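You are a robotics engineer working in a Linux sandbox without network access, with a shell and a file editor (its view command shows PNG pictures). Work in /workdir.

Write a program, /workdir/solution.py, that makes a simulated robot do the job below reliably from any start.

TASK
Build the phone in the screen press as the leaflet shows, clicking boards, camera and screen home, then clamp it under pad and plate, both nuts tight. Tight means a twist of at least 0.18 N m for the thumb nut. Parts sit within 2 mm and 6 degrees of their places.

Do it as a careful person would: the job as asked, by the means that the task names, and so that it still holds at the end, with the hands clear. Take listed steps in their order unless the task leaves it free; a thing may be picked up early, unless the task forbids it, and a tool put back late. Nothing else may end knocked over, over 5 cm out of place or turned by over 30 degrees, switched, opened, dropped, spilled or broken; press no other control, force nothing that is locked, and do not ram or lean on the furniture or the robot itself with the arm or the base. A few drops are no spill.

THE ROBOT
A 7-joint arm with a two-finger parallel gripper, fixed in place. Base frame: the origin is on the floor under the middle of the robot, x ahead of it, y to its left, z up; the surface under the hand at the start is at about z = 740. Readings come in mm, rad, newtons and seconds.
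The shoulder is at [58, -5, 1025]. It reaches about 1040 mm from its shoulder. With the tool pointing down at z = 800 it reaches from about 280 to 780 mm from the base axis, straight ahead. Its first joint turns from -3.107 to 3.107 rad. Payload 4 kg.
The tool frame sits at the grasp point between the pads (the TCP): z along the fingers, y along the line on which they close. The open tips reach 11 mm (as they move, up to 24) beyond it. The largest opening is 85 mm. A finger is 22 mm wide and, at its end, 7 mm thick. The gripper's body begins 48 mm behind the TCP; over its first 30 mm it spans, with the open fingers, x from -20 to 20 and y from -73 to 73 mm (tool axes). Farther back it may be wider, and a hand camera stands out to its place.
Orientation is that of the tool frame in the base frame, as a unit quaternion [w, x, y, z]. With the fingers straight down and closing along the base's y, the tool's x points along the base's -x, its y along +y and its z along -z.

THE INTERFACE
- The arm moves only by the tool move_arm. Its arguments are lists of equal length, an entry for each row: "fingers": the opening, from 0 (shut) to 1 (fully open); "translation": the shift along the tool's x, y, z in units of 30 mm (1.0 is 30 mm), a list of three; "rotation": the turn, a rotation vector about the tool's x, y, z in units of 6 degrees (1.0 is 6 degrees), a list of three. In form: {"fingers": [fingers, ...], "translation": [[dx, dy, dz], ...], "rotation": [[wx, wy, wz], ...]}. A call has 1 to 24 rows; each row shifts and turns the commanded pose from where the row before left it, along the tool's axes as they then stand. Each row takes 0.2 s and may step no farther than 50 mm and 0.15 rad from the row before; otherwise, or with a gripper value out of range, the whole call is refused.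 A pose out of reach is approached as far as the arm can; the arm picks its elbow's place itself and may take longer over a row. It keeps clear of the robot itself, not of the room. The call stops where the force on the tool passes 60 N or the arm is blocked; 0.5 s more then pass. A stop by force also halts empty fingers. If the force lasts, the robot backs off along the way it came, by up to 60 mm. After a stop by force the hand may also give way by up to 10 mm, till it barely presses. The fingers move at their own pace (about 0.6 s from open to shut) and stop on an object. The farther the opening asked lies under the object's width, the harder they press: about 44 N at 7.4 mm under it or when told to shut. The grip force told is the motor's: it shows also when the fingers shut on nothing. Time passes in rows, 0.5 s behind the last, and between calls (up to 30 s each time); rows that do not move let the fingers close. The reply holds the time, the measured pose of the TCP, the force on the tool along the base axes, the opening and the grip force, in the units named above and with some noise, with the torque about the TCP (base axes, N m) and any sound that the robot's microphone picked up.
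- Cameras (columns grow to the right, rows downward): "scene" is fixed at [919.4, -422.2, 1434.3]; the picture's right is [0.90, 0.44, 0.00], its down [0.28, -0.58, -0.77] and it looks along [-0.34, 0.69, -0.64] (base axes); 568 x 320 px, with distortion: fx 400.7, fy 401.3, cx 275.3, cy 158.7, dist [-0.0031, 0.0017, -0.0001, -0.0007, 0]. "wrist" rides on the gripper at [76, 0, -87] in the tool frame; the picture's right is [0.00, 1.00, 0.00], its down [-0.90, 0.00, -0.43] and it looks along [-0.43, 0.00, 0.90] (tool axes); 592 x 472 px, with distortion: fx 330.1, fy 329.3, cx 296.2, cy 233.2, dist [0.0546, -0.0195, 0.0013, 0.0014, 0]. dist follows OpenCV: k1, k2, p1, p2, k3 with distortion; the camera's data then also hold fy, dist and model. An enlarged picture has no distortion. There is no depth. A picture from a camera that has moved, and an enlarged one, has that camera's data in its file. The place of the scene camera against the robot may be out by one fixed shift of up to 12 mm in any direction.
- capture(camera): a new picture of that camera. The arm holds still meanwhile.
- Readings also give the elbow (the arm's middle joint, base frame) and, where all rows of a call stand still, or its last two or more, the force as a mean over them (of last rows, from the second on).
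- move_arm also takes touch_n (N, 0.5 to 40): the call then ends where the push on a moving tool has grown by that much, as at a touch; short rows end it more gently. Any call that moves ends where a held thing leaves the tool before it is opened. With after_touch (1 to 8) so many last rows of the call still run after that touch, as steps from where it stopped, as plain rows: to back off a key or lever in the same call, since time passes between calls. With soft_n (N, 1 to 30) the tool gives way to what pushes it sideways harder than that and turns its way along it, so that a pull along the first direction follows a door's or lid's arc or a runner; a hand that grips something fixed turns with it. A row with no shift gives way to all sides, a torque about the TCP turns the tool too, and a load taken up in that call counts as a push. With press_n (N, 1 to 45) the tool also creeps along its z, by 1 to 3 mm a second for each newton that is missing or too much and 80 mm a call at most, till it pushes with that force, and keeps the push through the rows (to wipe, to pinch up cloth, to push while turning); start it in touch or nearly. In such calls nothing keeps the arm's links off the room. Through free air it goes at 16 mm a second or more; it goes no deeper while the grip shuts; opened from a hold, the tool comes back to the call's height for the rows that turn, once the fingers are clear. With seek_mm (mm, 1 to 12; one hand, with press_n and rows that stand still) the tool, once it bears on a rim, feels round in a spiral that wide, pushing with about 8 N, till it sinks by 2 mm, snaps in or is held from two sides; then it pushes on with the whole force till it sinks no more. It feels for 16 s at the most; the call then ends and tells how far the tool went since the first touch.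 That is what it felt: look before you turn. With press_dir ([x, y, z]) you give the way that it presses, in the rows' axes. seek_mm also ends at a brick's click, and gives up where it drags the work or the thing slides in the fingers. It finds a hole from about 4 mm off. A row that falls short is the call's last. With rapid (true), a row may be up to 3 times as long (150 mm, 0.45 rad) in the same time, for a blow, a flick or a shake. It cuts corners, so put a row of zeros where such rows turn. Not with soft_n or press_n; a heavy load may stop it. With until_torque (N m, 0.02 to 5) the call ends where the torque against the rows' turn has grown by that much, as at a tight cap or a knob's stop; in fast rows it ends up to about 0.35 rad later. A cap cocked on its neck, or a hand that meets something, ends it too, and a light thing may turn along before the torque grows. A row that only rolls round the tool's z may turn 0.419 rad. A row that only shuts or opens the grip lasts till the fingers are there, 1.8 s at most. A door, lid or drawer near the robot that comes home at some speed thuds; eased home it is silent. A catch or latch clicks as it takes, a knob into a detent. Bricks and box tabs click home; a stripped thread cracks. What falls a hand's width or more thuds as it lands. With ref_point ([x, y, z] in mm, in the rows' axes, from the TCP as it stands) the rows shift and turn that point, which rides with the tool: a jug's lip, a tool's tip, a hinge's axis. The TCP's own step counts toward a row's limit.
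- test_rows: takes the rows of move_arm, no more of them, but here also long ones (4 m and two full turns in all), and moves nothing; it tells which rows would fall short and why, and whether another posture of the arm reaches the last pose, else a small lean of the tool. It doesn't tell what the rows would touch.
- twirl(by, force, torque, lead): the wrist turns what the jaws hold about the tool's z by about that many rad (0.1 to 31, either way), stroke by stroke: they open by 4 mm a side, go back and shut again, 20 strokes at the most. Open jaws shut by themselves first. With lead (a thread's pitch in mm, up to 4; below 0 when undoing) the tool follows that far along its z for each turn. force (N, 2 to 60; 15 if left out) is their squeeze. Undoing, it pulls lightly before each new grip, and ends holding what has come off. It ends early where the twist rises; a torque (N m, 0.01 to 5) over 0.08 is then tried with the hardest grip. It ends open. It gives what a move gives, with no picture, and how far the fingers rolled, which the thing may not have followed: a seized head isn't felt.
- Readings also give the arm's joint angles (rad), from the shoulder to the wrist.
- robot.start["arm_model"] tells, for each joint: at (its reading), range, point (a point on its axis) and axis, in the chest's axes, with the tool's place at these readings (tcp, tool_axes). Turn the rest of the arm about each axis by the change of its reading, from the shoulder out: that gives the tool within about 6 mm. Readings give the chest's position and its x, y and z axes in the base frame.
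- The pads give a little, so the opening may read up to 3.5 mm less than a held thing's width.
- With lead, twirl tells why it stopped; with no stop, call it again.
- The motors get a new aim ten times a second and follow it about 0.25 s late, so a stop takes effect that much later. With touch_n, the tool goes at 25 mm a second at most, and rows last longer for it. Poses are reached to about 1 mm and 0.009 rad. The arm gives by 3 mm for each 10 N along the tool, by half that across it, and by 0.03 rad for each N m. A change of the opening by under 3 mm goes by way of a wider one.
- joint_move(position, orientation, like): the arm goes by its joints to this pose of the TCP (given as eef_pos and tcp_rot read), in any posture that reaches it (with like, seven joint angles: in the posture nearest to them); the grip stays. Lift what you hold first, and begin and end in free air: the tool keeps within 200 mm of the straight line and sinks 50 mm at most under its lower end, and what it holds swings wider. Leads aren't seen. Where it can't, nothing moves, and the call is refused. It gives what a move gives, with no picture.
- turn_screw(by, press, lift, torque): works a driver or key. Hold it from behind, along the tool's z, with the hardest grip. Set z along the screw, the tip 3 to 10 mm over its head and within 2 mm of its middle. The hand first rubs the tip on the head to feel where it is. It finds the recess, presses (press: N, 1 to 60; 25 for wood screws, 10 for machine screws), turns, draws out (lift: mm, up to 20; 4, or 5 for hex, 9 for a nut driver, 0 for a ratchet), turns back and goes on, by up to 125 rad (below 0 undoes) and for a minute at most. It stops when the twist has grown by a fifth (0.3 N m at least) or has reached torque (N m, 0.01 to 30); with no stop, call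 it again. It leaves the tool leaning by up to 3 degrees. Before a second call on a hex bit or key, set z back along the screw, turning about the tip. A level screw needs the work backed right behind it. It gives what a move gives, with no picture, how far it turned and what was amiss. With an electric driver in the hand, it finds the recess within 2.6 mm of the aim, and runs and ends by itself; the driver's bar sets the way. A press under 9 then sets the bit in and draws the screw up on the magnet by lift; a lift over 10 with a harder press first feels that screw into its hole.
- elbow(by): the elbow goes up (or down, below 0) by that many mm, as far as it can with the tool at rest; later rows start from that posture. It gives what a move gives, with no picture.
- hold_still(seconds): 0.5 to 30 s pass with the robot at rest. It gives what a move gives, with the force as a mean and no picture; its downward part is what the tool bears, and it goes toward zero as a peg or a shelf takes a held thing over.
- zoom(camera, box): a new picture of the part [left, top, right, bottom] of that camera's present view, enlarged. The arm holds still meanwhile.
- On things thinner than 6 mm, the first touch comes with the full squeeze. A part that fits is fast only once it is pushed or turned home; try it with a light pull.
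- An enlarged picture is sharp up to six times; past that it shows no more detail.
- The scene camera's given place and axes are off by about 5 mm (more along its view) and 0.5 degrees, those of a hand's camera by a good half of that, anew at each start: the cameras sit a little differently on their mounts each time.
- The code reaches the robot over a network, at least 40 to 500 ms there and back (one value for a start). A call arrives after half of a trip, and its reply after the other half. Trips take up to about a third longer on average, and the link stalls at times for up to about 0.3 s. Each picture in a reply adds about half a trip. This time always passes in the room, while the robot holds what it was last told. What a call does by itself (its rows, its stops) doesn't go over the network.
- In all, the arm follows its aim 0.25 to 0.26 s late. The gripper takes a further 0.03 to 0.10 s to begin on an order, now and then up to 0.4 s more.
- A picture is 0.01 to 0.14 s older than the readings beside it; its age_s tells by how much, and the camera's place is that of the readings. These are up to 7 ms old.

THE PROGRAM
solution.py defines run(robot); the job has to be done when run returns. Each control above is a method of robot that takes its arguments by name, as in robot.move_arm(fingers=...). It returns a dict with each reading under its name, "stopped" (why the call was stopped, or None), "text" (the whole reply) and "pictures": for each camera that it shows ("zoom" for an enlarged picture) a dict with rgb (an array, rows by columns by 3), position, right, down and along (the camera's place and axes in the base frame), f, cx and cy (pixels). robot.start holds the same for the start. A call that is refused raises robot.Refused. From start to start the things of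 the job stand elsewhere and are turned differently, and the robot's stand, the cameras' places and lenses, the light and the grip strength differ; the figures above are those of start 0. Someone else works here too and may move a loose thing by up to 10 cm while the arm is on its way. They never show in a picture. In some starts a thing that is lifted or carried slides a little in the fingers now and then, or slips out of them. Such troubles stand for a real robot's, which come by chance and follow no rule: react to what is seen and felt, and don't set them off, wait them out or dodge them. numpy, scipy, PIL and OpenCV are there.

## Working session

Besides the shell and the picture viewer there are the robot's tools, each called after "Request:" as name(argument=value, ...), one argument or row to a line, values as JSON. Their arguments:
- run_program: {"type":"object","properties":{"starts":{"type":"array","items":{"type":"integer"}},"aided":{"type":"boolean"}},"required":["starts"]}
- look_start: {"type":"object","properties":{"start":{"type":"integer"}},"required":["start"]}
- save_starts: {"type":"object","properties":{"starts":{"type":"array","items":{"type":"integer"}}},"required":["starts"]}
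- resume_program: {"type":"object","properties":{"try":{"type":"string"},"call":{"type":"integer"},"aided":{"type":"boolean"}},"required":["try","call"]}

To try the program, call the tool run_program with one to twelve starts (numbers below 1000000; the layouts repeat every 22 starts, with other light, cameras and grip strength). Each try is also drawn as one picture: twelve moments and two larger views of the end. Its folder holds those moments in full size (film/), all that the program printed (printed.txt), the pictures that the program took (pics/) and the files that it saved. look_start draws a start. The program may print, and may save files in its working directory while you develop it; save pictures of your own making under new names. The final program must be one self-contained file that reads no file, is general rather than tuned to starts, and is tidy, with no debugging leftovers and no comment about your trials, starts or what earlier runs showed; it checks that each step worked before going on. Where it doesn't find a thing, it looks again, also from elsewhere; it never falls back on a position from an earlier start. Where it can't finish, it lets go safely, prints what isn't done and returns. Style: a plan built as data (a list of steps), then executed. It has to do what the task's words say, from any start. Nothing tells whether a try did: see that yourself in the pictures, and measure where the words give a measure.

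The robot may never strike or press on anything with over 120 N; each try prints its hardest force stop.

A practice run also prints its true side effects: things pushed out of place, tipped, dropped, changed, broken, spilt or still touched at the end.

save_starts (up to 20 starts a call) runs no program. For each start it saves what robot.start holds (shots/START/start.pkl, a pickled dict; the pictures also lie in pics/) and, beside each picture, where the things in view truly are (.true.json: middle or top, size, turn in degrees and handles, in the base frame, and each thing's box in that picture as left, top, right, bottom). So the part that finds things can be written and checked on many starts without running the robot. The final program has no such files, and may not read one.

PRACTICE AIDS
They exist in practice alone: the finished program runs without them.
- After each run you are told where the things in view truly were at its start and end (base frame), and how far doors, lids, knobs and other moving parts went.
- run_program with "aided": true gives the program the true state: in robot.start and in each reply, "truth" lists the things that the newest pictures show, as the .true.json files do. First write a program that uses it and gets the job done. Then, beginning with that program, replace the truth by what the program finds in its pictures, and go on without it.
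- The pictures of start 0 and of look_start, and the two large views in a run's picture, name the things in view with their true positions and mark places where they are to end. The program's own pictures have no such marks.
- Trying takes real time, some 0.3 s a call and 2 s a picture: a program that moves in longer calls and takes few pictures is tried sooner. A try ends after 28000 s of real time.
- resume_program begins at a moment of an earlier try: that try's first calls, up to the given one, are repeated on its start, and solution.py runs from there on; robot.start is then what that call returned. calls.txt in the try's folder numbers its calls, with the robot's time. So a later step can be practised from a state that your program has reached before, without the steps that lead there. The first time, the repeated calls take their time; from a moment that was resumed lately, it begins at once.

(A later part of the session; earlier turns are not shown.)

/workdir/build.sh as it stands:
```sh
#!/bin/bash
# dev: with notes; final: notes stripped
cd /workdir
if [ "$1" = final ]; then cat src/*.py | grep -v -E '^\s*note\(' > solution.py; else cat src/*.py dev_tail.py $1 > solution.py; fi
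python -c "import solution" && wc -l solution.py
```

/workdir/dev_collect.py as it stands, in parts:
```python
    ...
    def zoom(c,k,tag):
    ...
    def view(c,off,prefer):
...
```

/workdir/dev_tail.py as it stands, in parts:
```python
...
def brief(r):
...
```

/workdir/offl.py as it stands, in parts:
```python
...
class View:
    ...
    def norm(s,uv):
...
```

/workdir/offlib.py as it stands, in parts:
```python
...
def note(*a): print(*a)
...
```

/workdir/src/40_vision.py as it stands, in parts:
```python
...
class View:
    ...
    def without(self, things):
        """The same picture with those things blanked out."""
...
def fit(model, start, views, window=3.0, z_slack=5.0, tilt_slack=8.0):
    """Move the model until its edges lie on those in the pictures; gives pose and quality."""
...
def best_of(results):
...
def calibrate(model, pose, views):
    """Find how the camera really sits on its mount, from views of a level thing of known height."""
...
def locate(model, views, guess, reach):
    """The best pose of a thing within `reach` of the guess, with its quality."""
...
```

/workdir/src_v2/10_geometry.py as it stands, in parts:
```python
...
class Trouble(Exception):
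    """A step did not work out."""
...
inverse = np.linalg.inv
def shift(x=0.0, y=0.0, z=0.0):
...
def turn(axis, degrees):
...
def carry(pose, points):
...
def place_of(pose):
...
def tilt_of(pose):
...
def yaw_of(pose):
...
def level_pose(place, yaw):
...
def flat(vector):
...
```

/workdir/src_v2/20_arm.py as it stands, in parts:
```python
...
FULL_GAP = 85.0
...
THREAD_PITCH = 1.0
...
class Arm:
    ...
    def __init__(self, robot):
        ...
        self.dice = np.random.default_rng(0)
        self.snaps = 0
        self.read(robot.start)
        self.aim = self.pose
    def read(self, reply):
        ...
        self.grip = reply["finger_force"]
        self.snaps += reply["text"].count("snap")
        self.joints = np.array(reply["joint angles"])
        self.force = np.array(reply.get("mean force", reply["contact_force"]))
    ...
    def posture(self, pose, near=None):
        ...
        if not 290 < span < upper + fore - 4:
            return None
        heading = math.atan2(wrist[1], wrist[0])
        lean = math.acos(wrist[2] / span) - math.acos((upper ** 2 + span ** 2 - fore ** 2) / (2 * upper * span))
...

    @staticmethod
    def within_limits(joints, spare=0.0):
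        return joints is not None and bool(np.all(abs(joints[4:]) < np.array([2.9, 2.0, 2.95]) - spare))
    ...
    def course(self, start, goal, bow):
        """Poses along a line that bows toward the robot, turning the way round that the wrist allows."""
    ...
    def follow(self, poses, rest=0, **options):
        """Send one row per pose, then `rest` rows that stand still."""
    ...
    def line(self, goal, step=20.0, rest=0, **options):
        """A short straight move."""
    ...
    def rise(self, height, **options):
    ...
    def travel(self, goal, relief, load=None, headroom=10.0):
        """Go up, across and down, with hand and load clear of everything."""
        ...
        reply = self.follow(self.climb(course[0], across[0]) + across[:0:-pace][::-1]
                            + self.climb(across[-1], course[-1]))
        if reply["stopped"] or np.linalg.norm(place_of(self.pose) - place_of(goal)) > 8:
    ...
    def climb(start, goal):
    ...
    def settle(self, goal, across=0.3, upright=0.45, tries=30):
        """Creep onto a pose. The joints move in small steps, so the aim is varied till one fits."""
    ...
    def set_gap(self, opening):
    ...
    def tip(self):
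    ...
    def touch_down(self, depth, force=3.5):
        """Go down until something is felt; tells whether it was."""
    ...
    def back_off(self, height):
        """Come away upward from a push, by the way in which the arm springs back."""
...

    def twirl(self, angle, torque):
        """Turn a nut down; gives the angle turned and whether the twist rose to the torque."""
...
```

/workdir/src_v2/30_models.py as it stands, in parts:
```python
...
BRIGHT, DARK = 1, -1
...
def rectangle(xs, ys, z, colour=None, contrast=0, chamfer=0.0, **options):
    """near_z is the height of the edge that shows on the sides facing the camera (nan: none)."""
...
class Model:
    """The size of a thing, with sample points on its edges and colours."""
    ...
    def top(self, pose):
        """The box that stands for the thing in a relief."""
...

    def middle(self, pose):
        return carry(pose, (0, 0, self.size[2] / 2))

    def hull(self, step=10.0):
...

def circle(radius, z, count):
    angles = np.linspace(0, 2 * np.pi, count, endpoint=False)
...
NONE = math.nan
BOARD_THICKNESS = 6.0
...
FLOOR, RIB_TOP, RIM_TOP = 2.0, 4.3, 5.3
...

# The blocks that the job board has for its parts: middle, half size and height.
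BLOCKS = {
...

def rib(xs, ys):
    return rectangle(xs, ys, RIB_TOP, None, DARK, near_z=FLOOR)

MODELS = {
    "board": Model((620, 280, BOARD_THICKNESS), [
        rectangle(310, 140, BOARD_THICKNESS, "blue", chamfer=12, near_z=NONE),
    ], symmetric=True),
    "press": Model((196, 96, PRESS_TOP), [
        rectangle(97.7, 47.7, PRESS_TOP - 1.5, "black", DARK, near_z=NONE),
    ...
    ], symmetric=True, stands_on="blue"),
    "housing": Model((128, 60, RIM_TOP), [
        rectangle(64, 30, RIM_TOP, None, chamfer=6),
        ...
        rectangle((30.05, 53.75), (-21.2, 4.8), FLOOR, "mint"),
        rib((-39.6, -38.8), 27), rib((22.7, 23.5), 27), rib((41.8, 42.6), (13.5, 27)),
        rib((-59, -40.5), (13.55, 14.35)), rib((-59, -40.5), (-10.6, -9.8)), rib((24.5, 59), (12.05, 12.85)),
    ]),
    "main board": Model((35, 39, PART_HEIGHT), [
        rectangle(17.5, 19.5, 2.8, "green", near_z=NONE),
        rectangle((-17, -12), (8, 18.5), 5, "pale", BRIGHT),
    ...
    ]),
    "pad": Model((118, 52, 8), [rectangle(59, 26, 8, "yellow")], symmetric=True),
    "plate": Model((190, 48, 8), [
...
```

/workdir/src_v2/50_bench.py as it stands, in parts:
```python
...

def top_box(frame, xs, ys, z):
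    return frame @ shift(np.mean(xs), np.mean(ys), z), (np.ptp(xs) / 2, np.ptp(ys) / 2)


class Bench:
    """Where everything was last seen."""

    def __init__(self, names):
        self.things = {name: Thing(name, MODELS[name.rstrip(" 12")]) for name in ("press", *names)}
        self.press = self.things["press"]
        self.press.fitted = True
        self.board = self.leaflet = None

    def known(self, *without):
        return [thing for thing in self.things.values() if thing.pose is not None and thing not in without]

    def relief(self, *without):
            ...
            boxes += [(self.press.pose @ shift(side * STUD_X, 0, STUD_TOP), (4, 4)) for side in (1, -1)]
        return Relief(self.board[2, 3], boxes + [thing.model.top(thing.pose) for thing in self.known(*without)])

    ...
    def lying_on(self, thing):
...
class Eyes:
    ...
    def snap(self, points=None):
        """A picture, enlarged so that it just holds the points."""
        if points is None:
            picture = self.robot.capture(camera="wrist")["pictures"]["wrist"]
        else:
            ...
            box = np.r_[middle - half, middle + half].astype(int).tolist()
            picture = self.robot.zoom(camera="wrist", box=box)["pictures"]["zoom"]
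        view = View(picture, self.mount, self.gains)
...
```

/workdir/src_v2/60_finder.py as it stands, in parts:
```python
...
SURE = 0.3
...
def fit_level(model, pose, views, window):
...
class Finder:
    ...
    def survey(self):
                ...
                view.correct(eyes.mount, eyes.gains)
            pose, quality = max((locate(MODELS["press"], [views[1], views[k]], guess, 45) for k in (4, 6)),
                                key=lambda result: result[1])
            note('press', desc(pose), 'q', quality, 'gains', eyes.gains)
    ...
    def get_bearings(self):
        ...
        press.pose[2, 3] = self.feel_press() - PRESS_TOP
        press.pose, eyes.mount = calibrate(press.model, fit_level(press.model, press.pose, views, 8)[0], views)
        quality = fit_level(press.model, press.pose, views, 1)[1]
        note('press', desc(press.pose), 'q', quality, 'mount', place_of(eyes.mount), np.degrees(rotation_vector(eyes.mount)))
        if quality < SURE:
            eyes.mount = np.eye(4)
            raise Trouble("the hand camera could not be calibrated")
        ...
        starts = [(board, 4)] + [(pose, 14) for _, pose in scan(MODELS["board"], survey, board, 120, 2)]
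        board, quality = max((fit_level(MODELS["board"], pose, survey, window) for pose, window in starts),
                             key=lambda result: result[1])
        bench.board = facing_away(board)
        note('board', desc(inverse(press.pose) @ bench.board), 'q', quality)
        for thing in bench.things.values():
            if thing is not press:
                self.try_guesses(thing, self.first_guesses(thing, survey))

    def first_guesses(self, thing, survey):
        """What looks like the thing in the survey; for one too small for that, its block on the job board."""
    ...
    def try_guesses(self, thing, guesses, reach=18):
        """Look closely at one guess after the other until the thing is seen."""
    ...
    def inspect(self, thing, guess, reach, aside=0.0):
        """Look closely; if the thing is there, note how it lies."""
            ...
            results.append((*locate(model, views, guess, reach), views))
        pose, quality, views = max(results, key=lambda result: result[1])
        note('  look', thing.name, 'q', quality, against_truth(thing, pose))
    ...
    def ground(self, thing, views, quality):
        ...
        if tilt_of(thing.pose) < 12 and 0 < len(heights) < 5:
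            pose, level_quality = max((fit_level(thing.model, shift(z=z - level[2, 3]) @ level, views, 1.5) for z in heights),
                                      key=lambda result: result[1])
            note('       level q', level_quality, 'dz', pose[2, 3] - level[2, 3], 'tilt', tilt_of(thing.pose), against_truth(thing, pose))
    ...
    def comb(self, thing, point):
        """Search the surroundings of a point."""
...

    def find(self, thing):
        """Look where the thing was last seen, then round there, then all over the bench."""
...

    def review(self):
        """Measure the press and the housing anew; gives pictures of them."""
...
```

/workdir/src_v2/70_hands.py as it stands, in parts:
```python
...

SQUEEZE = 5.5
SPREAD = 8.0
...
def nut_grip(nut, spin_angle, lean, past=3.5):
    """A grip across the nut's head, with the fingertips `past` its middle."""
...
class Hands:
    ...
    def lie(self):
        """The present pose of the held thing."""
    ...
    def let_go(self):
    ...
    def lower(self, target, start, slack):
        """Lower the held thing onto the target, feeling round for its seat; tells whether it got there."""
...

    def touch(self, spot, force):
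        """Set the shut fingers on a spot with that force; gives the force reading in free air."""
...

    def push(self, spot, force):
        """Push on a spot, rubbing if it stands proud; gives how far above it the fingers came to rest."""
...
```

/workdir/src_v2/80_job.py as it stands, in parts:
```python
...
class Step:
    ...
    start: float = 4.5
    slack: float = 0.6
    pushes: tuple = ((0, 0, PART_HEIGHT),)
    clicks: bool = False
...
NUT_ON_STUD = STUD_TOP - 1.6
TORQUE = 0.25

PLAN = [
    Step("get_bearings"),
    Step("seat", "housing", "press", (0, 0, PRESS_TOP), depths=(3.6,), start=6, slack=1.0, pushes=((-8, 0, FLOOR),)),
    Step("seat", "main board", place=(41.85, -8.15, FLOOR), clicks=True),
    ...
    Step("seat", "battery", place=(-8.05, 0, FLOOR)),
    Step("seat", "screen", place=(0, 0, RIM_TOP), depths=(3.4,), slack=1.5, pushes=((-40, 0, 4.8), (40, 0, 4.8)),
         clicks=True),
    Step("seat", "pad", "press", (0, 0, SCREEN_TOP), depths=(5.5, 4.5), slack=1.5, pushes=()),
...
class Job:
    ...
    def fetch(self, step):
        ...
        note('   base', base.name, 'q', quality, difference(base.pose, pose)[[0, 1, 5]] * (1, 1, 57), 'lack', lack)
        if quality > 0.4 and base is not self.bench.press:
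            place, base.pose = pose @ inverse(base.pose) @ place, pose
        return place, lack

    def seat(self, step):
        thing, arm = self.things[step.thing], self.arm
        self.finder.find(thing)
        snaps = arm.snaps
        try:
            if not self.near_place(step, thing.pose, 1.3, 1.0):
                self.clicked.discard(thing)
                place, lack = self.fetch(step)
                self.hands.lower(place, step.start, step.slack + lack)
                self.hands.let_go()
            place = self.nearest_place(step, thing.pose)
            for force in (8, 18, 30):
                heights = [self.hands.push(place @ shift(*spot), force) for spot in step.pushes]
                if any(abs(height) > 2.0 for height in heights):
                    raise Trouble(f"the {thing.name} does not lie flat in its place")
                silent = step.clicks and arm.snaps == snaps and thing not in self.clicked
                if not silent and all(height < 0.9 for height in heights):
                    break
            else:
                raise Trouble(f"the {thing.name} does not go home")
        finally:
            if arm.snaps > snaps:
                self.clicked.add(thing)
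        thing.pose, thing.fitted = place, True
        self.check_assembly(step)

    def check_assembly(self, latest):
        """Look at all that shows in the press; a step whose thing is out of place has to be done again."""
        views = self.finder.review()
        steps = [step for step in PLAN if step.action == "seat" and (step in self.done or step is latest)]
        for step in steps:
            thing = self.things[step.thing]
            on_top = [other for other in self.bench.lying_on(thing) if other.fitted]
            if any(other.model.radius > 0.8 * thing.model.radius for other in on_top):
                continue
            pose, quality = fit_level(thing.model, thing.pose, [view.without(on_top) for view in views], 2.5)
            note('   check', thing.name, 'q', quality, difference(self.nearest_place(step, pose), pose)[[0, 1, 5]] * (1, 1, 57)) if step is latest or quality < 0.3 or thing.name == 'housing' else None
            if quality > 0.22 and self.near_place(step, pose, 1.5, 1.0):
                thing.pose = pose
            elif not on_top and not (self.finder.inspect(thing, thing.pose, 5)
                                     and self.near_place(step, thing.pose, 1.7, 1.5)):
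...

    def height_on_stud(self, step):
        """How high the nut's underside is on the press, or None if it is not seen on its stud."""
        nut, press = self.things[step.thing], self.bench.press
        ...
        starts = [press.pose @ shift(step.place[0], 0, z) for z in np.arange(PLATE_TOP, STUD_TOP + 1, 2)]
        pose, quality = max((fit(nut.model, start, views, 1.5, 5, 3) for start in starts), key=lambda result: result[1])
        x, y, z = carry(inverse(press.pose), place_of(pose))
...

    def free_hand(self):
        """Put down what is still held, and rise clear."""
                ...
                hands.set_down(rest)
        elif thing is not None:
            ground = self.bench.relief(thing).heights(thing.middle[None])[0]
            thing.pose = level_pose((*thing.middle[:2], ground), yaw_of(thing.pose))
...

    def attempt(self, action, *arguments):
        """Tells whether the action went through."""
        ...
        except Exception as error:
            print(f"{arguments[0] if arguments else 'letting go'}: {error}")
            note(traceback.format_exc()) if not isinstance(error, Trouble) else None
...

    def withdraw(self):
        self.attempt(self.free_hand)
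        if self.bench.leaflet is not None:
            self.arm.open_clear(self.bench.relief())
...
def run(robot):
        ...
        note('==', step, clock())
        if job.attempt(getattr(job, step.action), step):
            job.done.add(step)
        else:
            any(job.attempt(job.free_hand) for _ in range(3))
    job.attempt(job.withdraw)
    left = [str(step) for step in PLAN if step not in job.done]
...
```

```bash
cd /workdir && cat runs/01[89]_start*/printed.txt runs/020_start*/printed.txt | grep -o "heard.*" | cut -c1-60 | sort | uniq -c | sort -rn | head; echo; cat runs/01[89]_start*/printed.txt | grep "   base" | awk '{print $2,$4}' | sort -k2 -n | head -20 | tr '\n' ';'; echo; grep -h -B3 -A12 "left the tool" runs/019_start9/printed.txt | cut -c1-150 | head -90
```

```text
     46 heard: snap | stopped in row 1: the force on the tool change
     21 heard: pop
      9 heard: snap
      8 heard: snap | fingers rolled: 0.192 | strokes: 1 | stopped: 
      2 heard: snap | stopped in row 21: the torque grew by the amou
      2 heard: snap | stopped in row 11: the torque grew by the amou
      2 heard: pop | stopped in row 22: the torque grew by the amoun
      1 heard: pop | stopped in row 1: the force on the tool changed
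      1 heard: pop | fingers rolled: 5.201 | strokes: 3 | stopped: i
      1 heard: pop | fingers rolled: 4.712 | strokes: 3 | stopped: i

housing 0.0;housing 0.0;housing 0.0;housing 0.0;housing 0.0;housing 0.0;housing 0.0;housing 0.17;press 0.29;press 0.33;press 0.37;press 0.4;press 0.42;press 0.43;housing 0.46;housing 0.46;housing 0.47;housing 0.48;press 0.48;housing 0.49;
       level q 0.79 dz 0.58 tilt 0.21 err [-0.   0.4 -0.3] yaw -0 tilt 0/0
  pick housing q 0.87 moved [-0.17 -0.11 -0.  ] skew 0.0 slant 0.0 cost 0.0
   closed 60.1 14.0 [ 0.88 -0.   -0.11] [-0.19  0.02 -0.13]
    ! 139 stopped in row 14: the held thing left the tool; the commanded pose is now the measured one
seat (housing): the arm was stopped on its way: stopped in row 14: the held thing left the tool; the commanded pose is now the measured one
== seat (housing) t=221 calls=140 pics=50
  look housing q 0.89 err [-0.1  0.4 -0.7] yaw 0 tilt 2/2
       level q 0.6 dz -1.61 tilt 1.81 err [-0.2  0.1 -2.3] yaw -0 tilt 0/2
  pick housing q 0.85 moved [-0.29 -0.09  0.  ] skew 0.0 slant 1.81 cost 0.0
   closed 60.3 14.3 [-0.57 -0.    0.28] [-0.36 -0.36  1.95]
   gauge q 0.75 [-0.55 -0.23 -0.13  0.49 -0.45  0.68] err [-0.8  1.  -1.4] yaw 0 tilt 0/0
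   base press q 0.76 [-0.28  0.45 -0.07] lack 0
   down [-0.29  0.28 -0.57] slack 1.0 [ 0.3  0.8 -0.9]
   touch [-0.64 -0.48 -0.11] [-0.82 -0.67  3.96] 0
   push [-0.71 -0.4  -0.21] [-0.68 -0.31  8.36] 0
  review press q 0.74 [ 0.22  0.18 -0.   -0.   -0.    0.03]
   check housing q 0.73 [ 0.52  0.04 -0.05]
--
       level q 0.65 dz 0.26 tilt 1.38 err [ 0.3  0.4 -0.5] yaw 0 tilt 0/0
  pick charging board q 0.68 moved [0.06 0.13 0.  ] skew 0.0 slant 0.0 cost 0.0
   closed 19.1 14.1 [ 0.16 -0.   -0.34] [ 0.21  0.02 -0.14]
    ! 338 stopped in row 12: the held thing left the tool; the commanded pose is now the measured one
seat (charging board): the arm was stopped on its way: stopped in row 12: the held thing left the tool; the commanded pose is now the measured one
== seat (charging board) t=475 calls=339 pics=81
  look charging board q 0.23 err [ 2.  24.9  6.2] yaw -33 tilt 12/16
  look charging board q 0.58 err [ 0.3  0.4 -1.4] yaw -2 tilt 9/16
       level q 0.4 dz -1.08 tilt 9.22 err [ 0.2 -0.1 -2.5] yaw -4 tilt 0/16
  aside charging board to [-150.   84.    6.] yaw -0.0 tilt 0.0
  pick charging board q 0.64 moved [-0.1  -0.05  0.  ] skew 0.0 slant 20.25 cost 1.5
   closed 22.0 14.1 [ 0.42 -0.   -0.37] [-0.03 -0.07  0.12]
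  look charging board q 0.64 err [-0.4  0.3 -0.7] yaw 0 tilt 1/0
       level q 0.63 dz 0.26 tilt 1.39 err [-0.3  0.3 -0.5] yaw 0 tilt 0/0
  pick charging board q 0.69 moved [-0.2   0.21  0.  ] skew 0.0 slant 0.0 cost 0.0
   closed 19.7 14.4 [-0.81  0.   -0.24] [ 0.   -0.1  -0.04]
   gauge q 0.81 [ 0.    0.07  0.   -0.14  0.5   0.08] err [-0.5 -0.4 -0.1] yaw 0 tilt 0/0
--
       level q 0.64 dz 1.01 tilt 0.16 err [-0.1  0.3  0. ] yaw 0 tilt 0/0
  pick pad q 0.69 moved [-0.33 -0.01 -0.  ] skew 0.0 slant 15.0 cost 1.5
   closed 52.3 14.1 [-0.89 -0.   -0.2 ] [ 0.01 -0.02 -0.01]
    ! 664 stopped in row 9: the held thing left the tool; the commanded pose is now the measured one
seat (pad): the arm was stopped on its way: stopped in row 9: the held thing left the tool; the commanded pose is now the measured one
== seat (pad) t=880 calls=665 pics=131
  look pad q 0.54 err [-10.8  11.6  -1.6] yaw -0 tilt 1/0
       level q 0.39 dz 1.68 tilt 0.79 err [-10.6  11.9   0. ] yaw -0 tilt 0/0
  pick pad q 0.44 moved [ 0.07 -0.08  0.  ] skew 0.0 slant 0.79 cost 0.9
   closed 52.0 14.3 [-0.52  0.   -0.33] [0.09 0.21 0.01]
   gauge q 0.47 [-5.74 -0.12 -0.06 -0.    1.01  0.03] err [-15.3  15.1  -2.3] yaw -0 tilt 1/1
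   base press q 0.64 [-0.57  0.29  0.04] lack 0
   down [-0.4  1.3 -0.8] slack 1.5 [-1.5  1.  -0.3]
  review press q 0.61 [ 0.57 -0.74 -0.    0.   -0.   -0.01]
   check pad q 0.55 [0.88 0.83 0.15]
== seat (plate) t=952 calls=727 pics=138
  look plate q 0.89 err [ 0.2 -0.3 -0.6] yaw 0 tilt 2/0
--
       level q 0.64 dz 0.24 tilt 2.74 err [-0.4 -0.2  0. ] yaw 0 tilt 0/0
  pick nut 2 q 0.54 moved [0.04 0.02 0.  ] skew 0.0 slant 0.0 cost 0.0
   closed 25.7 14.3 [ 0.14  0.   -0.07] [-0.18 -0.05  0.32]
    ! 904 stopped in row 9: the held thing left the tool; the commanded pose is now the measured one
run down (nut 2): the arm was stopped on its way: stopped in row 9: the held thing left the tool; the commanded pose is now the measured one
== run down (nut 2) t=1345 calls=905 pics=163
  look nut 2 q 0.0 err [-34.5  26.1  -4. ] yaw 0 tilt 0/90
  look nut 2 q 0.0 err [-34.5  26.1  -4. ] yaw 0 tilt 0/90
  comb nut 2 [(0.89, array([721., 132., 748.])), (0.66, array([710., 142., 748.])), (0.63, array([732., 122., 748.]))]
  look nut 2 q 0.73 err [-0.2 -0.2  0.2] yaw 0 tilt 90/90
  aside nut 2 to [156.46  19.73  10.93] yaw 120.0 tilt 38.0
  pick nut 2 q 0.79 moved [-0.37  0.06  0.  ] skew 0.0 slant 2.25 cost 7.47
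   closed 24.6 11.3 [-0.37  0.   -0.46] [ 0.04 -0.17  0.01]
  look nut 2 q 0.67 err [-0.3 -0.7 -0.1] yaw 0 tilt 48/50
  aside nut 2 to [154.42  23.28   6.84] yaw 120.0 tilt 6.0
  pick nut 2 q 0.67 moved [-0.57  0.36 -0.  ] skew 0.0 slant 11.8 cost 1.39
   closed 24.6 11.6 [-0.27  0.    0.08] [ 0.05 -0.13 -0.18]
--
       level q 0.67 dz 0.16 tilt 2.5 err [-0.6  0.2  0. ] yaw 0 tilt 0/0
  pick nut 2 q 0.56 moved [0.39 0.18 0.  ] skew 0.0 slant 0.0 cost 0.0
   closed 26.9 18.4 [ 0.48 -0.   -0.17] [0.36 0.2  0.06]
    ! 972 stopped in row 8: the held thing left the tool; the commanded pose is now the measured one
run down (nut 2): the arm was stopped on its way: stopped in row 8: the held thing left the tool; the commanded pose is now the measured one
== run down (nut 2) t=1445 calls=973 pics=178
  look nut 2 q 0.0 err [-14.6  27.6   0. ] yaw 0 tilt 0/0
  look nut 2 q 0.76 err [0.  1.  0.1] yaw 0 tilt 1/0
       level q 0.76 dz -0.08 tilt 1.27 err [0.1 0.8 0. ] yaw 0 tilt 0/0
  pick nut 2 q 0.55 moved [ 0.32 -0.29  0.  ] skew 0.0 slant 0.0 cost 0.0
   closed 26.2 13.6 [-0.14  0.    0.03] [-0.01  0.21 -0.16]
   gauge q 0.68 [-0.32  0.12 -0.02  0.03 -0.62  0.03] err [-0.6  0.1 -0.6] yaw 0 tilt 1/1
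   base press q 0.33 [ 0.03 -0.62 -0.11] lack 0
   down [ 0.48  0.39 -1.18] slack 0.8 [ 0.  -0.3  1.7]
   twirl 12.57 0.08 fingers rolled: 12.566 | strokes: 6 ['fingers rolled']
   nut on stud q 0.61 [81.69 -0.48  3.76] 0.53 err [-0.2  0.3 -0.1] yaw 0 tilt 1/0
   twirl 19.86 0.08 fingers rolled: 16.057 | strokes: 6 ['fingers rolled']
```

```bash
cd /workdir
python - <<'EOF'
def edit(p,*pairs):
    s=open(p).read()
    for a,b in pairs:
        if isinstance(a,tuple):
            i=s.index(a[0]); j=s.index(a[1],i) if a[1] else len(s); s=s[:i]+b+s[j:]
        else:
            assert s.count(a)==1,(p,a,s.count(a)); s=s.replace(a,b)
    open(p,'w').write(s)
open('ed.py','w').write('''def edit(p,*pairs):
    s=open(p).read()
    for a,b in pairs:
        if isinstance(a,tuple):
            i=s.index(a[0]); j=s.index(a[1],i) if a[1] else len(s); s=s[:i]+b+s[j:]
        else:
            assert s.count(a)==1,(p,a,s.count(a)); s=s.replace(a,b)
    open(p,'w').write(s)
''')
edit('src/20_arm.py',
("        self.snaps = 0\n","        self.snaps = self.pops = 0\n"),
('''        self.snaps += reply["text"].count("snap")
''','''        heard = " ".join(re.findall(r"heard: (.*)", reply["text"]))
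        self.snaps += heard.count("snap")
        self.pops += heard.count("pop")
'''),
("                            + self.climb(across[-1], course[-1]))","                            + self.climb(across[-1], course[-1]), rest=2)"),
(("    def twirl(self, angle, torque):",None),'''    def twirl(self, angle):
        """Run a nut down by that angle; tells whether it ran freely all the way."""
        while angle > 0.3:
            reply = self.read(self.robot.twirl(by=min(angle, 31), force=20, lead=THREAD_PITCH, torque=0.08))
            note('   twirl', angle, brief(reply))
            self.aim, self.opening = self.pose, min(self.gap, FULL_GAP)
            if "stopped" in reply["text"] or reply["fingers rolled"] < 0.2:
                return False
            angle -= reply["fingers rolled"]
        return True

    def wring(self, limit):
        """Turn what is gripped by 60 degrees or to that twist; gives the greatest twist and how far the jaws were forced."""
        twists, gaps = [0.0], [self.gap]
        while len(twists) <= 8 and twists[-1] < limit:
            reply = self.follow([self.aim @ turn(Z, 7.5) @ shift(z=THREAD_PITCH * 7.5 / 360)], rest=2)
            twists.append(reply["wrist_torque"][2])
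            gaps.append(self.gap)
        note('   wring', np.array(twists[1:]), np.array(gaps).round(1), self.snaps, self.pops)
        return max(twists), max(gaps - np.minimum.accumulate(gaps))


'''))
edit('src/30_models.py',
('''    def middle(self, pose):
        return carry(pose, (0, 0, self.size[2] / 2))
''','''    def tops(self, pose):
        return [self.top(pose)]

    def middle(self, pose):
        return carry(pose, (0, 0, self.size[2] / 2))
'''),
('''def circle(radius''','''def top_box(frame, xs, ys, z):
    return frame @ shift(np.mean(xs), np.mean(ys), z), (np.ptp(xs) / 2, np.ptp(ys) / 2)


class Housing(Model):
    """A tray, parted into bays by ribs."""

    def tops(self, pose):
        if tilt_of(pose) > 30:
            return [self.top(pose)]
        return ([top_box(pose, (-64, 64), (-30, 30), FLOOR)] + [top_box(pose, *rib, RIB_TOP) for rib in RIBS]
                + [top_box(pose, *wall, RIM_TOP) for wall in WALLS])


def circle(radius'''),
('''# The blocks that''','''WALLS = [((-64, 64), (-30, -28)), ((-64, 64), (28, 30)), ((-64, -60), (-30, 30)), ((60, 64), (-30, 30))]
RIBS = [((-39.6, -38.8), (-27, 27)), ((22.7, 23.5), (-27, 27)), ((41.8, 42.6), (13.5, 27)),
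        ((-59, -40.5), (13.55, 14.35)), ((-59, -40.5), (-10.6, -9.8)), ((24.5, 59), (12.05, 12.85))]

# The blocks that'''),
(("def rib(xs, ys):","MODELS = {"),""),
('''    "housing": Model(''','''    "housing": Housing('''),
(("        rib((-39.6, -38.8), 27)","    ]),\n    \"main board\": Model"),"        *[rectangle(*rib, RIB_TOP, None, DARK, near_z=FLOOR) for rib in RIBS],\n"),
('rectangle(59, 26, 8, "yellow")','rectangle(59, 26, 8, "yellow", near_z=NONE)'),
)
edit('src/50_bench.py',
(("def top_box(frame","class Bench:"),""),
("boxes + [thing.model.top(thing.pose) for thing in self.known(*without)])","boxes + [box for thing in self.known(*without) for box in thing.model.tops(thing.pose)])"),
('''self.robot.capture(camera="wrist")["pictures"]''','''self.arm.read(self.robot.capture(camera="wrist"))["pictures"]'''),
('''self.robot.zoom(camera="wrist", box=box)["pictures"]''','''self.arm.read(self.robot.zoom(camera="wrist", box=box))["pictures"]'''),
)
edit('src/60_finder.py',
('''            pose, quality = max((locate(MODELS["press"], [views[1], views[k]], guess, 45) for k in (4, 6)),
                                key=lambda result: result[1])''','''            pose, quality = best_of(locate(MODELS["press"], [views[1], views[k]], guess, 45) for k in (4, 6))'''),
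("calibrate(press.model, fit_level(press.model, press.pose, views, 8)[0], views)","calibrate(press.model, press.pose, views)"),
("        if quality < SURE:\n            eyes.mount","        if quality < 1.6 * SURE:\n            eyes.mount"),
('''        board, quality = max((fit_level(MODELS["board"], pose, survey, window) for pose, window in starts),
                             key=lambda result: result[1])''','''        board, quality = best_of(fit_level(MODELS["board"], pose, survey, window) for pose, window in starts)'''),
('''        for thing in bench.things.values():
            if thing is not press:
                self.try_guesses(thing, self.first_guesses(thing, survey))
''','''        missing = [thing for thing in bench.things.values()
                   if thing is not press and not self.try_guesses(thing, self.first_guesses(thing, survey))]
        for thing in missing:
            self.search(thing)
'''),
("        pose, quality, views = max(results, key=lambda result: result[1])","        pose, quality, views = best_of(results)"),
('''            pose, level_quality = max((fit_level(thing.model, shift(z=z - level[2, 3]) @ level, views, 1.5) for z in heights),
                                      key=lambda result: result[1])''','''            pose, level_quality = best_of(fit_level(thing.model, shift(z=z - level[2, 3]) @ level, views, 1.5)
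                                          for z in heights)'''),
(("    def find(self, thing):","    def review(self):"),'''    def search(self, thing):
        """Look where the thing was last seen, then round there, then all over the bench; tells whether it was found."""
        board = self.bench.board
        places = [carry(board, (x, y, BOARD_THICKNESS)) for x in (-360, -180, 0, 180, 360) for y in (-110, 90)]
        if thing.pose is not None:
            last = thing.pose
            if self.inspect(thing, last, 10 if thing.grounded else 25) or self.inspect(thing, last, 25, 70):
                return True
            places = [place_of(last)] + sorted(places, key=lambda place: np.linalg.norm(place - place_of(last)))
        return any(self.comb(thing, place) for place in places)

    def find(self, thing):
        if not self.search(thing):
            raise Trouble(f"the {thing.name} is nowhere to be seen")

'''),
)
edit('src/70_hands.py',
("SQUEEZE = 5.5","SQUEEZE = 7.0"),
('''    def touch(self, spot, force):''','''    def align(self, target):
        """Lift the held thing just clear of what it was lowered on, and bring it exactly over the target."""
        height = self.lie()[2, 3] - target[2, 3] + 0.7
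        self.arm.settle(shift(z=height) @ self.grip.tool(target), across=0.25)
        note('   align', carry(inverse(target), place_of(self.lie())), self.arm.force)

    def touch(self, spot, force):'''),
('''    def push(self, spot, force):''','''    def feel_height(self, spot):
        """How far above a spot the surface is."""
        heights = []
        for _ in range(2):
            self.touch(spot, 3)
            heights.append(self.arm.tip()[2] - spot[2, 3])
            self.arm.back_off(8)
        return float(np.mean(heights))

    def push(self, spot, force):'''),
)
edit('src/80_job.py',
("    slack: float = 0.6\n","    slack: float = 1.85\n"),
("TORQUE = 0.25\n","NUT_OPENING = 38.0\nTIGHT, MOST_TWIST = 0.27, 0.5\nIN_PLACE = 1.3\n"),
("start=6, slack=1.0, pushes","start=6, slack=1.0, pushes"),
("depths=(3.4,), slack=1.5, pushes=((-40, 0, 4.8), (40, 0, 4.8)),\n         clicks=True),","depths=(3.4,), pushes=((-40, 0, 4.8), (40, 0, 4.8)), clicks=True),"),
('''        if quality > 0.4 and base is not self.bench.press:
            place''','''        if base is self.bench.press and quality < 0.12:
            raise Trouble("the press is no longer where it was seen")
        if base is not self.bench.press and quality > 0.4:
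            place'''),
(("    def seat(self, step):","    def height_on_stud"),'''    def seat(self, step):
        """Lay the thing in its place and push it home."""
        thing, arm = self.things[step.thing], self.arm
        snaps = arm.snaps
        try:
            if thing not in self.clicked:
                self.finder.find(thing)
                if not self.near_place(step, thing.pose, IN_PLACE, 1.0):
                    place, lack = self.fetch(step)
                    if self.hands.lower(place, step.start, max(step.slack, 0.6 + lack)) and not step.pushes:
                        self.hands.align(place)
                    self.hands.let_go()
            place = self.nearest_place(step, thing.pose)
            for force in (8, 18, 30):
                heights = [self.hands.push(place @ shift(*spot), force) for spot in step.pushes]
                if any(abs(height) > 2.0 for height in heights):
                    self.clicked.discard(thing)
                    raise Trouble(f"the {thing.name} does not lie flat in its place")
                silent = step.clicks and arm.snaps == snaps and thing not in self.clicked
                if not silent and all(height < 0.9 for height in heights):
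                    break
            else:
                raise Trouble(f"the {thing.name} does not go home")
        finally:
            if arm.snaps > snaps:
                self.clicked.add(thing)
        thing.pose, thing.fitted = place, True
        self.check_assembly(step)

    def still_in_place(self, step, views):
        thing = self.things[step.thing]
        on_top = [other for other in self.bench.lying_on(thing) if other.fitted]
        if any(other.model.radius > 0.8 * thing.model.radius for other in on_top):
            return True
        pose, quality = fit_level(thing.model, thing.pose, [view.without(on_top) for view in views], 2.5)
        note('   check', thing.name, 'q', quality, (inverse(self.nearest_place(step, pose)) @ pose)[:2, 3]) if step not in self.done or quality < 0.3 else None
        if quality > 0.22 and self.near_place(step, pose, IN_PLACE, 1.0):
            thing.pose = pose
            return True
        return bool(on_top) or thing in self.clicked or any(
            self.finder.inspect(thing, pose, 5, aside) and self.near_place(step, thing.pose, IN_PLACE, 1.5)
            for aside in (0, 60))

    def check_assembly(self, latest):
        """Look at all that shows in the press; a step whose thing is out of place has to be done again."""
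        views = self.finder.review()
        for step in PLAN:
            if step.action == "seat" and (step in self.done or step is latest) and not self.still_in_place(step, views):
                self.things[step.thing].fitted = False
                self.done.discard(step)
        if not self.things[latest.thing].fitted:
            raise Trouble(f"the {latest.thing} is not in its place")

'''),
("        pose, quality = max((fit(nut.model, start, views, 1.5, 5, 3) for start in starts), key=lambda result: result[1])","        pose, quality = best_of(fit(nut.model, start, views, 1.5, 5, 3) for start in starts)"),
('''        """How high the nut's underside is on the press, or None if it is not seen on its stud."""''','''        """How high the nut is seen above the plate."""'''),
(('''            return None
        nut.pose = level_pose(place_of(pose)''',"    def free_hand"),'''            nut.fitted = False
            self.done.discard(step)
            raise Trouble(f"the {nut.name} is not on its stud")
        nut.pose = level_pose(place_of(pose), yaw_of(press.pose))
        return z - PLATE_TOP

    def reach_for(self, nut, yaw):
        """Set the open fingers round a nut that is on its stud."""
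        arm, tool = self.arm, nut_grip(nut.model, yaw, 0).tool(nut.pose)
        arm.set_gap(NUT_OPENING)
        arm.travel(shift(z=14) @ tool, self.bench.relief(), headroom=4)
        if arm.line(tool, touch_n=5)["stopped"]:
            raise Trouble(f"the fingers met something beside the {nut.name}")
        arm.settle(tool)

    def spin_down(self, nut, depth):
        """Turn the nut that much farther down its thread, or until it resists."""
        if not self.hands.held:
            self.reach_for(nut, -90)
        self.hands.held = self.hands.grip = None
        if self.arm.twirl(2 * math.pi * depth / THREAD_PITCH):
            nut.pose = shift(z=-depth) @ nut.pose
        self.arm.set_gap(NUT_OPENING)
        self.arm.rise(20)

    def run_down(self, step):
        """Start the nut on its stud and turn it down to just above the plate."""
        nut, press = self.things[step.thing], self.bench.press
        self.finder.find(nut)
        if np.linalg.norm(flat(place_of(nut.pose) - carry(press.pose, step.place))) > 4:
            place, _ = self.fetch(step)
            if not self.hands.lower(place, step.start, step.slack):
                raise Trouble(f"the {nut.name} does not settle on its stud")
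            nut.pose = level_pose(place_of(self.hands.lie()), yaw_of(press.pose))
            self.spin_down(nut, 2)
        for _ in range(4):
            height = self.height_on_stud(step)
            if height < 2.0:
                nut.fitted = True
                return
            self.spin_down(nut, height - 1.3)
        raise Trouble(f"the {nut.name} does not go down its stud")

    def level_nuts(self, nuts):
        """Bring both nuts to one height, just clear of the plate, so that they will not tilt it."""
        press = self.bench.press
        for _ in range(4):
            heights = []
            for nut in nuts:
                nut.pose[2, 3] += self.hands.feel_height(nut.pose @ shift(z=nut.model.size[2]))
                heights.append(nut.pose[2, 3] - press.pose[2, 3] - PLATE_TOP)
            level = np.clip(min(heights), 0.0, 0.2)
            note('   nut heights', np.array(heights))
            if max(heights) < level + 0.25:
                return
            for nut, height in zip(nuts, heights):
                if height > level + 0.1:
                    self.spin_down(nut, height - level)

    def wring(self, nut):
        """Turn the nut a little with the hardest grip; tells whether it held fast against a twist that is tight."""
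        arm = self.arm
        self.reach_for(nut, -45)
        arm.set_gap(0)
        if abs(arm.gap - nut.model.size[0]) > 3.5:
            raise Trouble(f"the {nut.name} is not between the fingers")
        twist, forced = arm.wring(MOST_TWIST)
        arm.set_gap(NUT_OPENING)
        arm.rise(20)
        return twist > MOST_TWIST or (twist > TIGHT and forced > 0.9)

    def tighten(self, step):
        """Tighten the nuts by turns, until each has held fast twice running."""
        steps = [step for step in PLAN if step.action == "run_down"]
        nuts = [self.things[step.thing] for step in steps]
        self.finder.review()
        self.level_nuts(nuts)
        held = dict.fromkeys(nuts, 0)
        for _ in range(16):
            for nut in [nut for nut in nuts if held[nut] < 2]:
                held[nut] = held[nut] + 1 if self.wring(nut) else 0
                if held[nut]:
                    self.finder.review()
        for step in steps:
            if self.height_on_stud(step) > 1.3 or held[self.things[step.thing]] < 2:
                raise Trouble(f"the {step.thing} does not come tight on the plate")
        if self.arm.snaps - self.arm.pops < len(self.clicked):
            self.hands.push(self.bench.press.pose @ shift(z=PLATE_TOP), 30)
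        if self.arm.snaps - self.arm.pops < len(self.clicked):
            raise Trouble("a part has come unclipped under the plate")

'''),
('''        elif thing is not None:
            ground''','''        elif arm.grip > 5 and arm.gap > 3:
            arm.touch_down(80)
            arm.set_gap(arm.gap + 10)
        if hands.held:
            ground'''),
('''            any(job.attempt(job.free_hand) for _ in range(3))
''','''            job.recover()
'''),
('''    def withdraw(self):''','''    def recover(self):
        """After a mishap: get the hand free, and see whether the press still stands where it did."""
        any(self.attempt("letting go", self.free_hand) for _ in range(3))
        if PLAN[0] in self.done:
            self.attempt("looking at the press", self.finder.review)

    def withdraw(self):'''),
("    def attempt(self, action, *arguments):","    @staticmethod\n    def attempt(title, action, *arguments):"),
('''print(f"{arguments[0] if arguments else 'letting go'}: {error}")''','''print(f"{title}: {error}")'''),
("        self.attempt(self.free_hand)\n        if self.bench.leaflet","        self.free_hand()\n        if self.bench.leaflet"),
("job.attempt(getattr(job, step.action), step)","job.attempt(step, getattr(job, step.action), step)"),
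("job.attempt(job.withdraw)",'job.attempt("withdrawing", job.withdraw)'),
)
EOF
grep -h "twirl" runs/019_start*/printed.txt | cut -c1-200 | sed 's/[0-9.]\+/N/g' | sort | uniq -c | sort -rn | head; grep -h twirl runs/019_start3/printed.txt | head -12 | cut -c1-200
```

```text
     28    twirl N N fingers rolled: N | strokes: N ['fingers rolled']
      2    twirl N N heard: pop | fingers rolled: N | strokes: N | stopped: it has come off its thread and is still held ['fingers rolled']
      2    twirl N N fingers rolled: N | strokes: N | stopped: it has come off its thread and is still held ['fingers rolled']
      1    twirl pos [N N N] F [N  N N] T [ N  N   -N] gap N ff N t N | heard: snap | fingers rolled: N | strokes: N | stopped: it has come off its thread and is still hel
      1    twirl pos [N N N] F [-N  N -N] T [N N   N] gap N ff N t N | fingers rolled: N | strokes: N | stopped: it has come off its thread and is still held
      1    twirl pos [N N N] F [-N  N  N] T [ N -N  N] gap N ff N t N | fingers rolled: N | strokes: N | stopped: it has come off its thread and is still held
      1    twirl pos [N N N] F [-N   N  N] T [ N -N -N] gap N ff N t N | fingers rolled: N | strokes: N | stopped: it has come off its thread and is still held
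      1    twirl pos [N N N] F [ N  N -N] T [-N -N  N] gap N ff N t N | fingers rolled: N | strokes: N | stopped: it has come off its thread and is still held
      1    twirl pos [N N  N] F [-N  N -N] T [-N -N  N] gap N ff N t N | fingers rolled: N | strokes: N | stopped: it has come off its thread and is still held
      1    twirl pos [N N  N] F [-N  N -N] T [-N -N  -N] gap N ff N t N | fingers rolled: N | strokes: N | stopped: it has come off its thread and is still held
   twirl 12.57 0.08 fingers rolled: 12.566 | strokes: 5 ['fingers rolled']
   twirl 25.78 0.08 fingers rolled: 16.057 | strokes: 6 ['fingers rolled']
   twirl 9.73 0.08 fingers rolled: 9.721 | strokes: 5 ['fingers rolled']
   twirl 12.57 0.08 fingers rolled: 12.566 | strokes: 5 ['fingers rolled']
   twirl 21.63 0.08 fingers rolled: 16.232 | strokes: 6 ['fingers rolled']
   twirl 5.4 0.08 heard: pop | fingers rolled: 4.712 | strokes: 3 | stopped: it has come off its thread and is still held ['fingers rolled']
   twirl pos [518.  329.9 824. ] F [-0.1  1.1  0.2] T [-0.02  0.03 -0.01] gap 24.8 ff 36.0 t 1383 | fingers rolled: 0.192 | strokes: 1 | stopped: it has come off its thread and is still held
   twirl pos [634.2 214.2 824.7] F [-0.2  0.4  0.2] T [ 0.03 -0.01  0.04] gap 26.9 ff 36.4 t 1405 | fingers rolled: 0.192 | strokes: 1 | stopped: it has come off its thread and is still held
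   twirl pos [518.3 330.2 823.8] F [-1.   0.8  0.6] T [ 0.03 -0.04 -0.03] gap 24.9 ff 36.4 t 1426 | fingers rolled: 0.192 | strokes: 1 | stopped: it has come off its thread and is still held
   twirl pos [634.6 214.3 825.1] F [ 0.1  1.4 -0.6] T [-0.04 -0.02  0.05] gap 25.3 ff 36.1 t 1444 | fingers rolled: 0.192 | strokes: 1 | stopped: it has come off its thread and is still held
   twirl pos [518.5 330.1 823.7] F [0.  1.5 0.8] T [ 0.03  0.   -0.05] gap 25.3 ff 36.8 t 1461 | heard: snap | fingers rolled: 0.192 | strokes: 1 | stopped: it has come off its thread and is still hel
   twirl pos [634.4 214.  824.3] F [-0.5  1.4 -0.7] T [-0.01 -0.01  0.04] gap 25.5 ff 37.1 t 1492 | fingers rolled: 0.192 | strokes: 1 | stopped: it has come off its thread and is still held
```

```bash
cd /workdir && python - <<'EOF'
from ed import edit
edit('src/80_job.py',
("            if height < 2.0:\n                nut.fitted","            if height < 2.7:\n                nut.fitted"),
("self.spin_down(nut, height - 1.3)","self.spin_down(nut, height - 1.9)"),
('''        """Start the nut on its stud and turn it down to just above the plate."""''','''        """Start the nut on its stud and turn it down, but not yet onto the plate."""'''),
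(("    def level_nuts(self","    def wring(self"),'''    def feel_nuts(self, nuts):
        """How high the nuts are above the plate, by touch."""
        for nut in nuts:
            nut.pose = shift(z=self.hands.feel_height(nut.pose @ shift(z=nut.model.size[2]))) @ nut.pose
        heights = [nut.pose[2, 3] - self.bench.press.pose[2, 3] - PLATE_TOP for nut in nuts]
        note('   nut heights', np.array(heights))
        return heights

    def level_nuts(self, nuts):
        """Bring both nuts to one height, just clear of the plate, so that they will not tilt it."""
        for _ in range(4):
            heights = self.feel_nuts(nuts)
            level = np.clip(min(heights), 0.0, 0.2)
            if max(heights) < level + 0.25:
                return
            for nut, height in zip(nuts, heights):
                if height > level + 0.1:
                    self.spin_down(nut, height - level)

'''),
('''        steps = [step for step in PLAN if step.action == "run_down"]
        nuts = [self.things[step.thing] for step in steps]
''','''        nuts = [self.things[other.thing] for other in PLAN if other.action == "run_down"]
'''),
(('''        for step in steps:
            if self.height_on_stud(step) > 1.3''',"        if self.arm.snaps - self.arm.pops"),'''        if min(held.values()) < 2 or max(self.feel_nuts(nuts)) > 0.5:
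            raise Trouble("the nuts do not come tight on the plate")
'''),
("            self.done.discard(step)\n            raise Trouble(f\"the {nut.name} is not on its stud\")","            raise Trouble(f\"the {nut.name} is not on its stud\")"),
("            nut.fitted = False\n            raise Trouble(f\"the {nut.name} is not on its stud\")","            raise Trouble(f\"the {nut.name} is not on its stud\")"),
)
EOF
./build.sh && sed -n '/def height_on_stud/,$p' src/80_job.py
```

```text
2144 solution.py
    def height_on_stud(self, step):
        """How high the nut is seen above the plate."""
        nut, press = self.things[step.thing], self.bench.press
        views = self.eyes.look(nut.middle, 24)
        starts = [press.pose @ shift(step.place[0], 0, z) for z in np.arange(PLATE_TOP, STUD_TOP + 1, 2)]
        pose, quality = best_of(fit(nut.model, start, views, 1.5, 5, 3) for start in starts)
        x, y, z = carry(inverse(press.pose), place_of(pose))
        note('   nut on stud q', quality, np.array([x, y, z - PLATE_TOP]), tilt_of(pose), against_truth(nut, pose))
        if quality < SURE or math.hypot(x - step.place[0], y) > 3 or tilt_of(pose) > 8:
            raise Trouble(f"the {nut.name} is not on its stud")
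        nut.pose = level_pose(place_of(pose), yaw_of(press.pose))
        return z - PLATE_TOP

    def reach_for(self, nut, yaw):
        """Set the open fingers round a nut that is on its stud."""
        arm, tool = self.arm, nut_grip(nut.model, yaw, 0).tool(nut.pose)
        arm.set_gap(NUT_OPENING)
        arm.travel(shift(z=14) @ tool, self.bench.relief(), headroom=4)
        if arm.line(tool, touch_n=5)["stopped"]:
            raise Trouble(f"the fingers met something beside the {nut.name}")
        arm.settle(tool)

    def spin_down(self, nut, depth):
        """Turn the nut that much farther down its thread, or until it resists."""
        if not self.hands.held:
            self.reach_for(nut, -90)
        self.hands.held = self.hands.grip = None
        if self.arm.twirl(2 * math.pi * depth / THREAD_PITCH):
            nut.pose = shift(z=-depth) @ nut.pose
        self.arm.set_gap(NUT_OPENING)
        self.arm.rise(20)

    def run_down(self, step):
        """Start the nut on its stud and turn it down, but not yet onto the plate."""
        nut, press = self.things[step.thing], self.bench.press
        self.finder.find(nut)
        if np.linalg.norm(flat(place_of(nut.pose) - carry(press.pose, step.place))) > 4:
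            place, _ = self.fetch(step)
            if not self.hands.lower(place, step.start, step.slack):
                raise Trouble(f"the {nut.name} does not settle on its stud")
            nut.pose = level_pose(place_of(self.hands.lie()), yaw_of(press.pose))
            self.spin_down(nut, 2)
        for _ in range(4):
            height = self.height_on_stud(step)
            if height < 2.7:
                nut.fitted = True
                return
            self.spin_down(nut, height - 1.9)
        raise Trouble(f"the {nut.name} does not go down its stud")

    def feel_nuts(self, nuts):
        """How high the nuts are above the plate, by touch."""
        for nut in nuts:
            nut.pose = shift(z=self.hands.feel_height(nut.pose @ shift(z=nut.model.size[2]))) @ nut.pose
        heights = [nut.pose[2, 3] - self.bench.press.pose[2, 3] - PLATE_TOP for nut in nuts]
        note('   nut heights', np.array(heights))
        return heights

    def level_nuts(self, nuts):
        """Bring both nuts to one height, just clear of the plate, so that they will not tilt it."""
        for _ in range(4):
            heights = self.feel_nuts(nuts)
            level = np.clip(min(heights), 0.0, 0.2)
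            if max(heights) < level + 0.25:
                return
            for nut, height in zip(nuts, heights):
                if height > level + 0.1:
                    self.spin_down(nut, height - level)

    def wring(self, nut):
        """Turn the nut a little with the hardest grip; tells whether it held fast against a twist that is tight."""
        arm = self.arm
        self.reach_for(nut, -45)
        arm.set_gap(0)
        if abs(arm.gap - nut.model.size[0]) > 3.5:
            raise Trouble(f"the {nut.name} is not between the fingers")
        twist, forced = arm.wring(MOST_TWIST)
        arm.set_gap(NUT_OPENING)
        arm.rise(20)
        return twist > MOST_TWIST or (twist > TIGHT and forced > 0.9)

    def tighten(self, step):
        """Tighten the nuts by turns, until each has held fast twice running."""
        nuts = [self.things[other.thing] for other in PLAN if other.action == "run_down"]
        self.finder.review()
        self.level_nuts(nuts)
        held = dict.fromkeys(nuts, 0)
        for _ in range(16):
            for nut in [nut for nut in nuts if held[nut] < 2]:
                held[nut] = held[nut] + 1 if self.wring(nut) else 0
                if held[nut]:
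                    self.finder.review()
        if min(held.values()) < 2 or max(self.feel_nuts(nuts)) > 0.5:
            raise Trouble("the nuts do not come tight on the plate")
        if self.arm.snaps - self.arm.pops < len(self.clicked):
            self.hands.push(self.bench.press.pose @ shift(z=PLATE_TOP), 30)
        if self.arm.snaps - self.arm.pops < len(self.clicked):
            raise Trouble("a part has come unclipped under the plate")

    def free_hand(self):
        """Put down what is still held, and rise clear."""
        arm, hands = self.arm, self.hands
        thing = hands.held
        arm.aim = arm.pose
        if hands.holds():
            arm.rise(6)
            rest = hands.resting_place(thing, hands.grip, self.bench.free_spots(thing), self.bench.relief(thing))
            if rest is None:
                arm.touch_down(80)
                hands.let_go()
            else:
                hands.set_down(rest)
        elif arm.grip > 5 and arm.gap > 3:
            arm.touch_down(80)
            arm.set_gap(arm.gap + 10)
        if hands.held:
            ground = self.bench.relief(thing).heights(thing.middle[None])[0]
            thing.pose = level_pose((*thing.middle[:2], ground), yaw_of(thing.pose))
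            hands.held = hands.grip = None
        arm.rise(15)

    @staticmethod
    def attempt(title, action, *arguments):
        """Tells whether the action went through."""
        try:
            action(*arguments)
        except Exception as error:
            print(f"{title}: {error}")
            note(traceback.format_exc()) if not isinstance(error, Trouble) else None
            return False
        return True

    def recover(self):
        """After a mishap: get the hand free, and see whether the press still stands where it did."""
        any(self.attempt("letting go", self.free_hand) for _ in range(3))
        if PLAN[0] in self.done:
            self.attempt("looking at the press", self.finder.review)

    def withdraw(self):
        self.free_hand()
        if self.bench.leaflet is not None:
            self.arm.open_clear(self.bench.relief())
            self.arm.travel(self.bench.board @ shift(0, -90, 230) @ pointing_down(-90), self.bench.relief())


def run(robot):
    job = Job(robot)
    tries = dict.fromkeys(PLAN, TRIES)
    while (step := next((step for step in PLAN if step not in job.done), None)) and tries[step]:
        tries[step] -= 1
        note('==', step, clock())
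        if job.attempt(step, getattr(job, step.action), step):
            job.done.add(step)
        else:
            job.recover()
    job.attempt("withdrawing", job.withdraw)
    left = [str(step) for step in PLAN if step not in job.done]
    print("Not done: " + ", ".join(left) if left else "The phone is built and clamped.")
```

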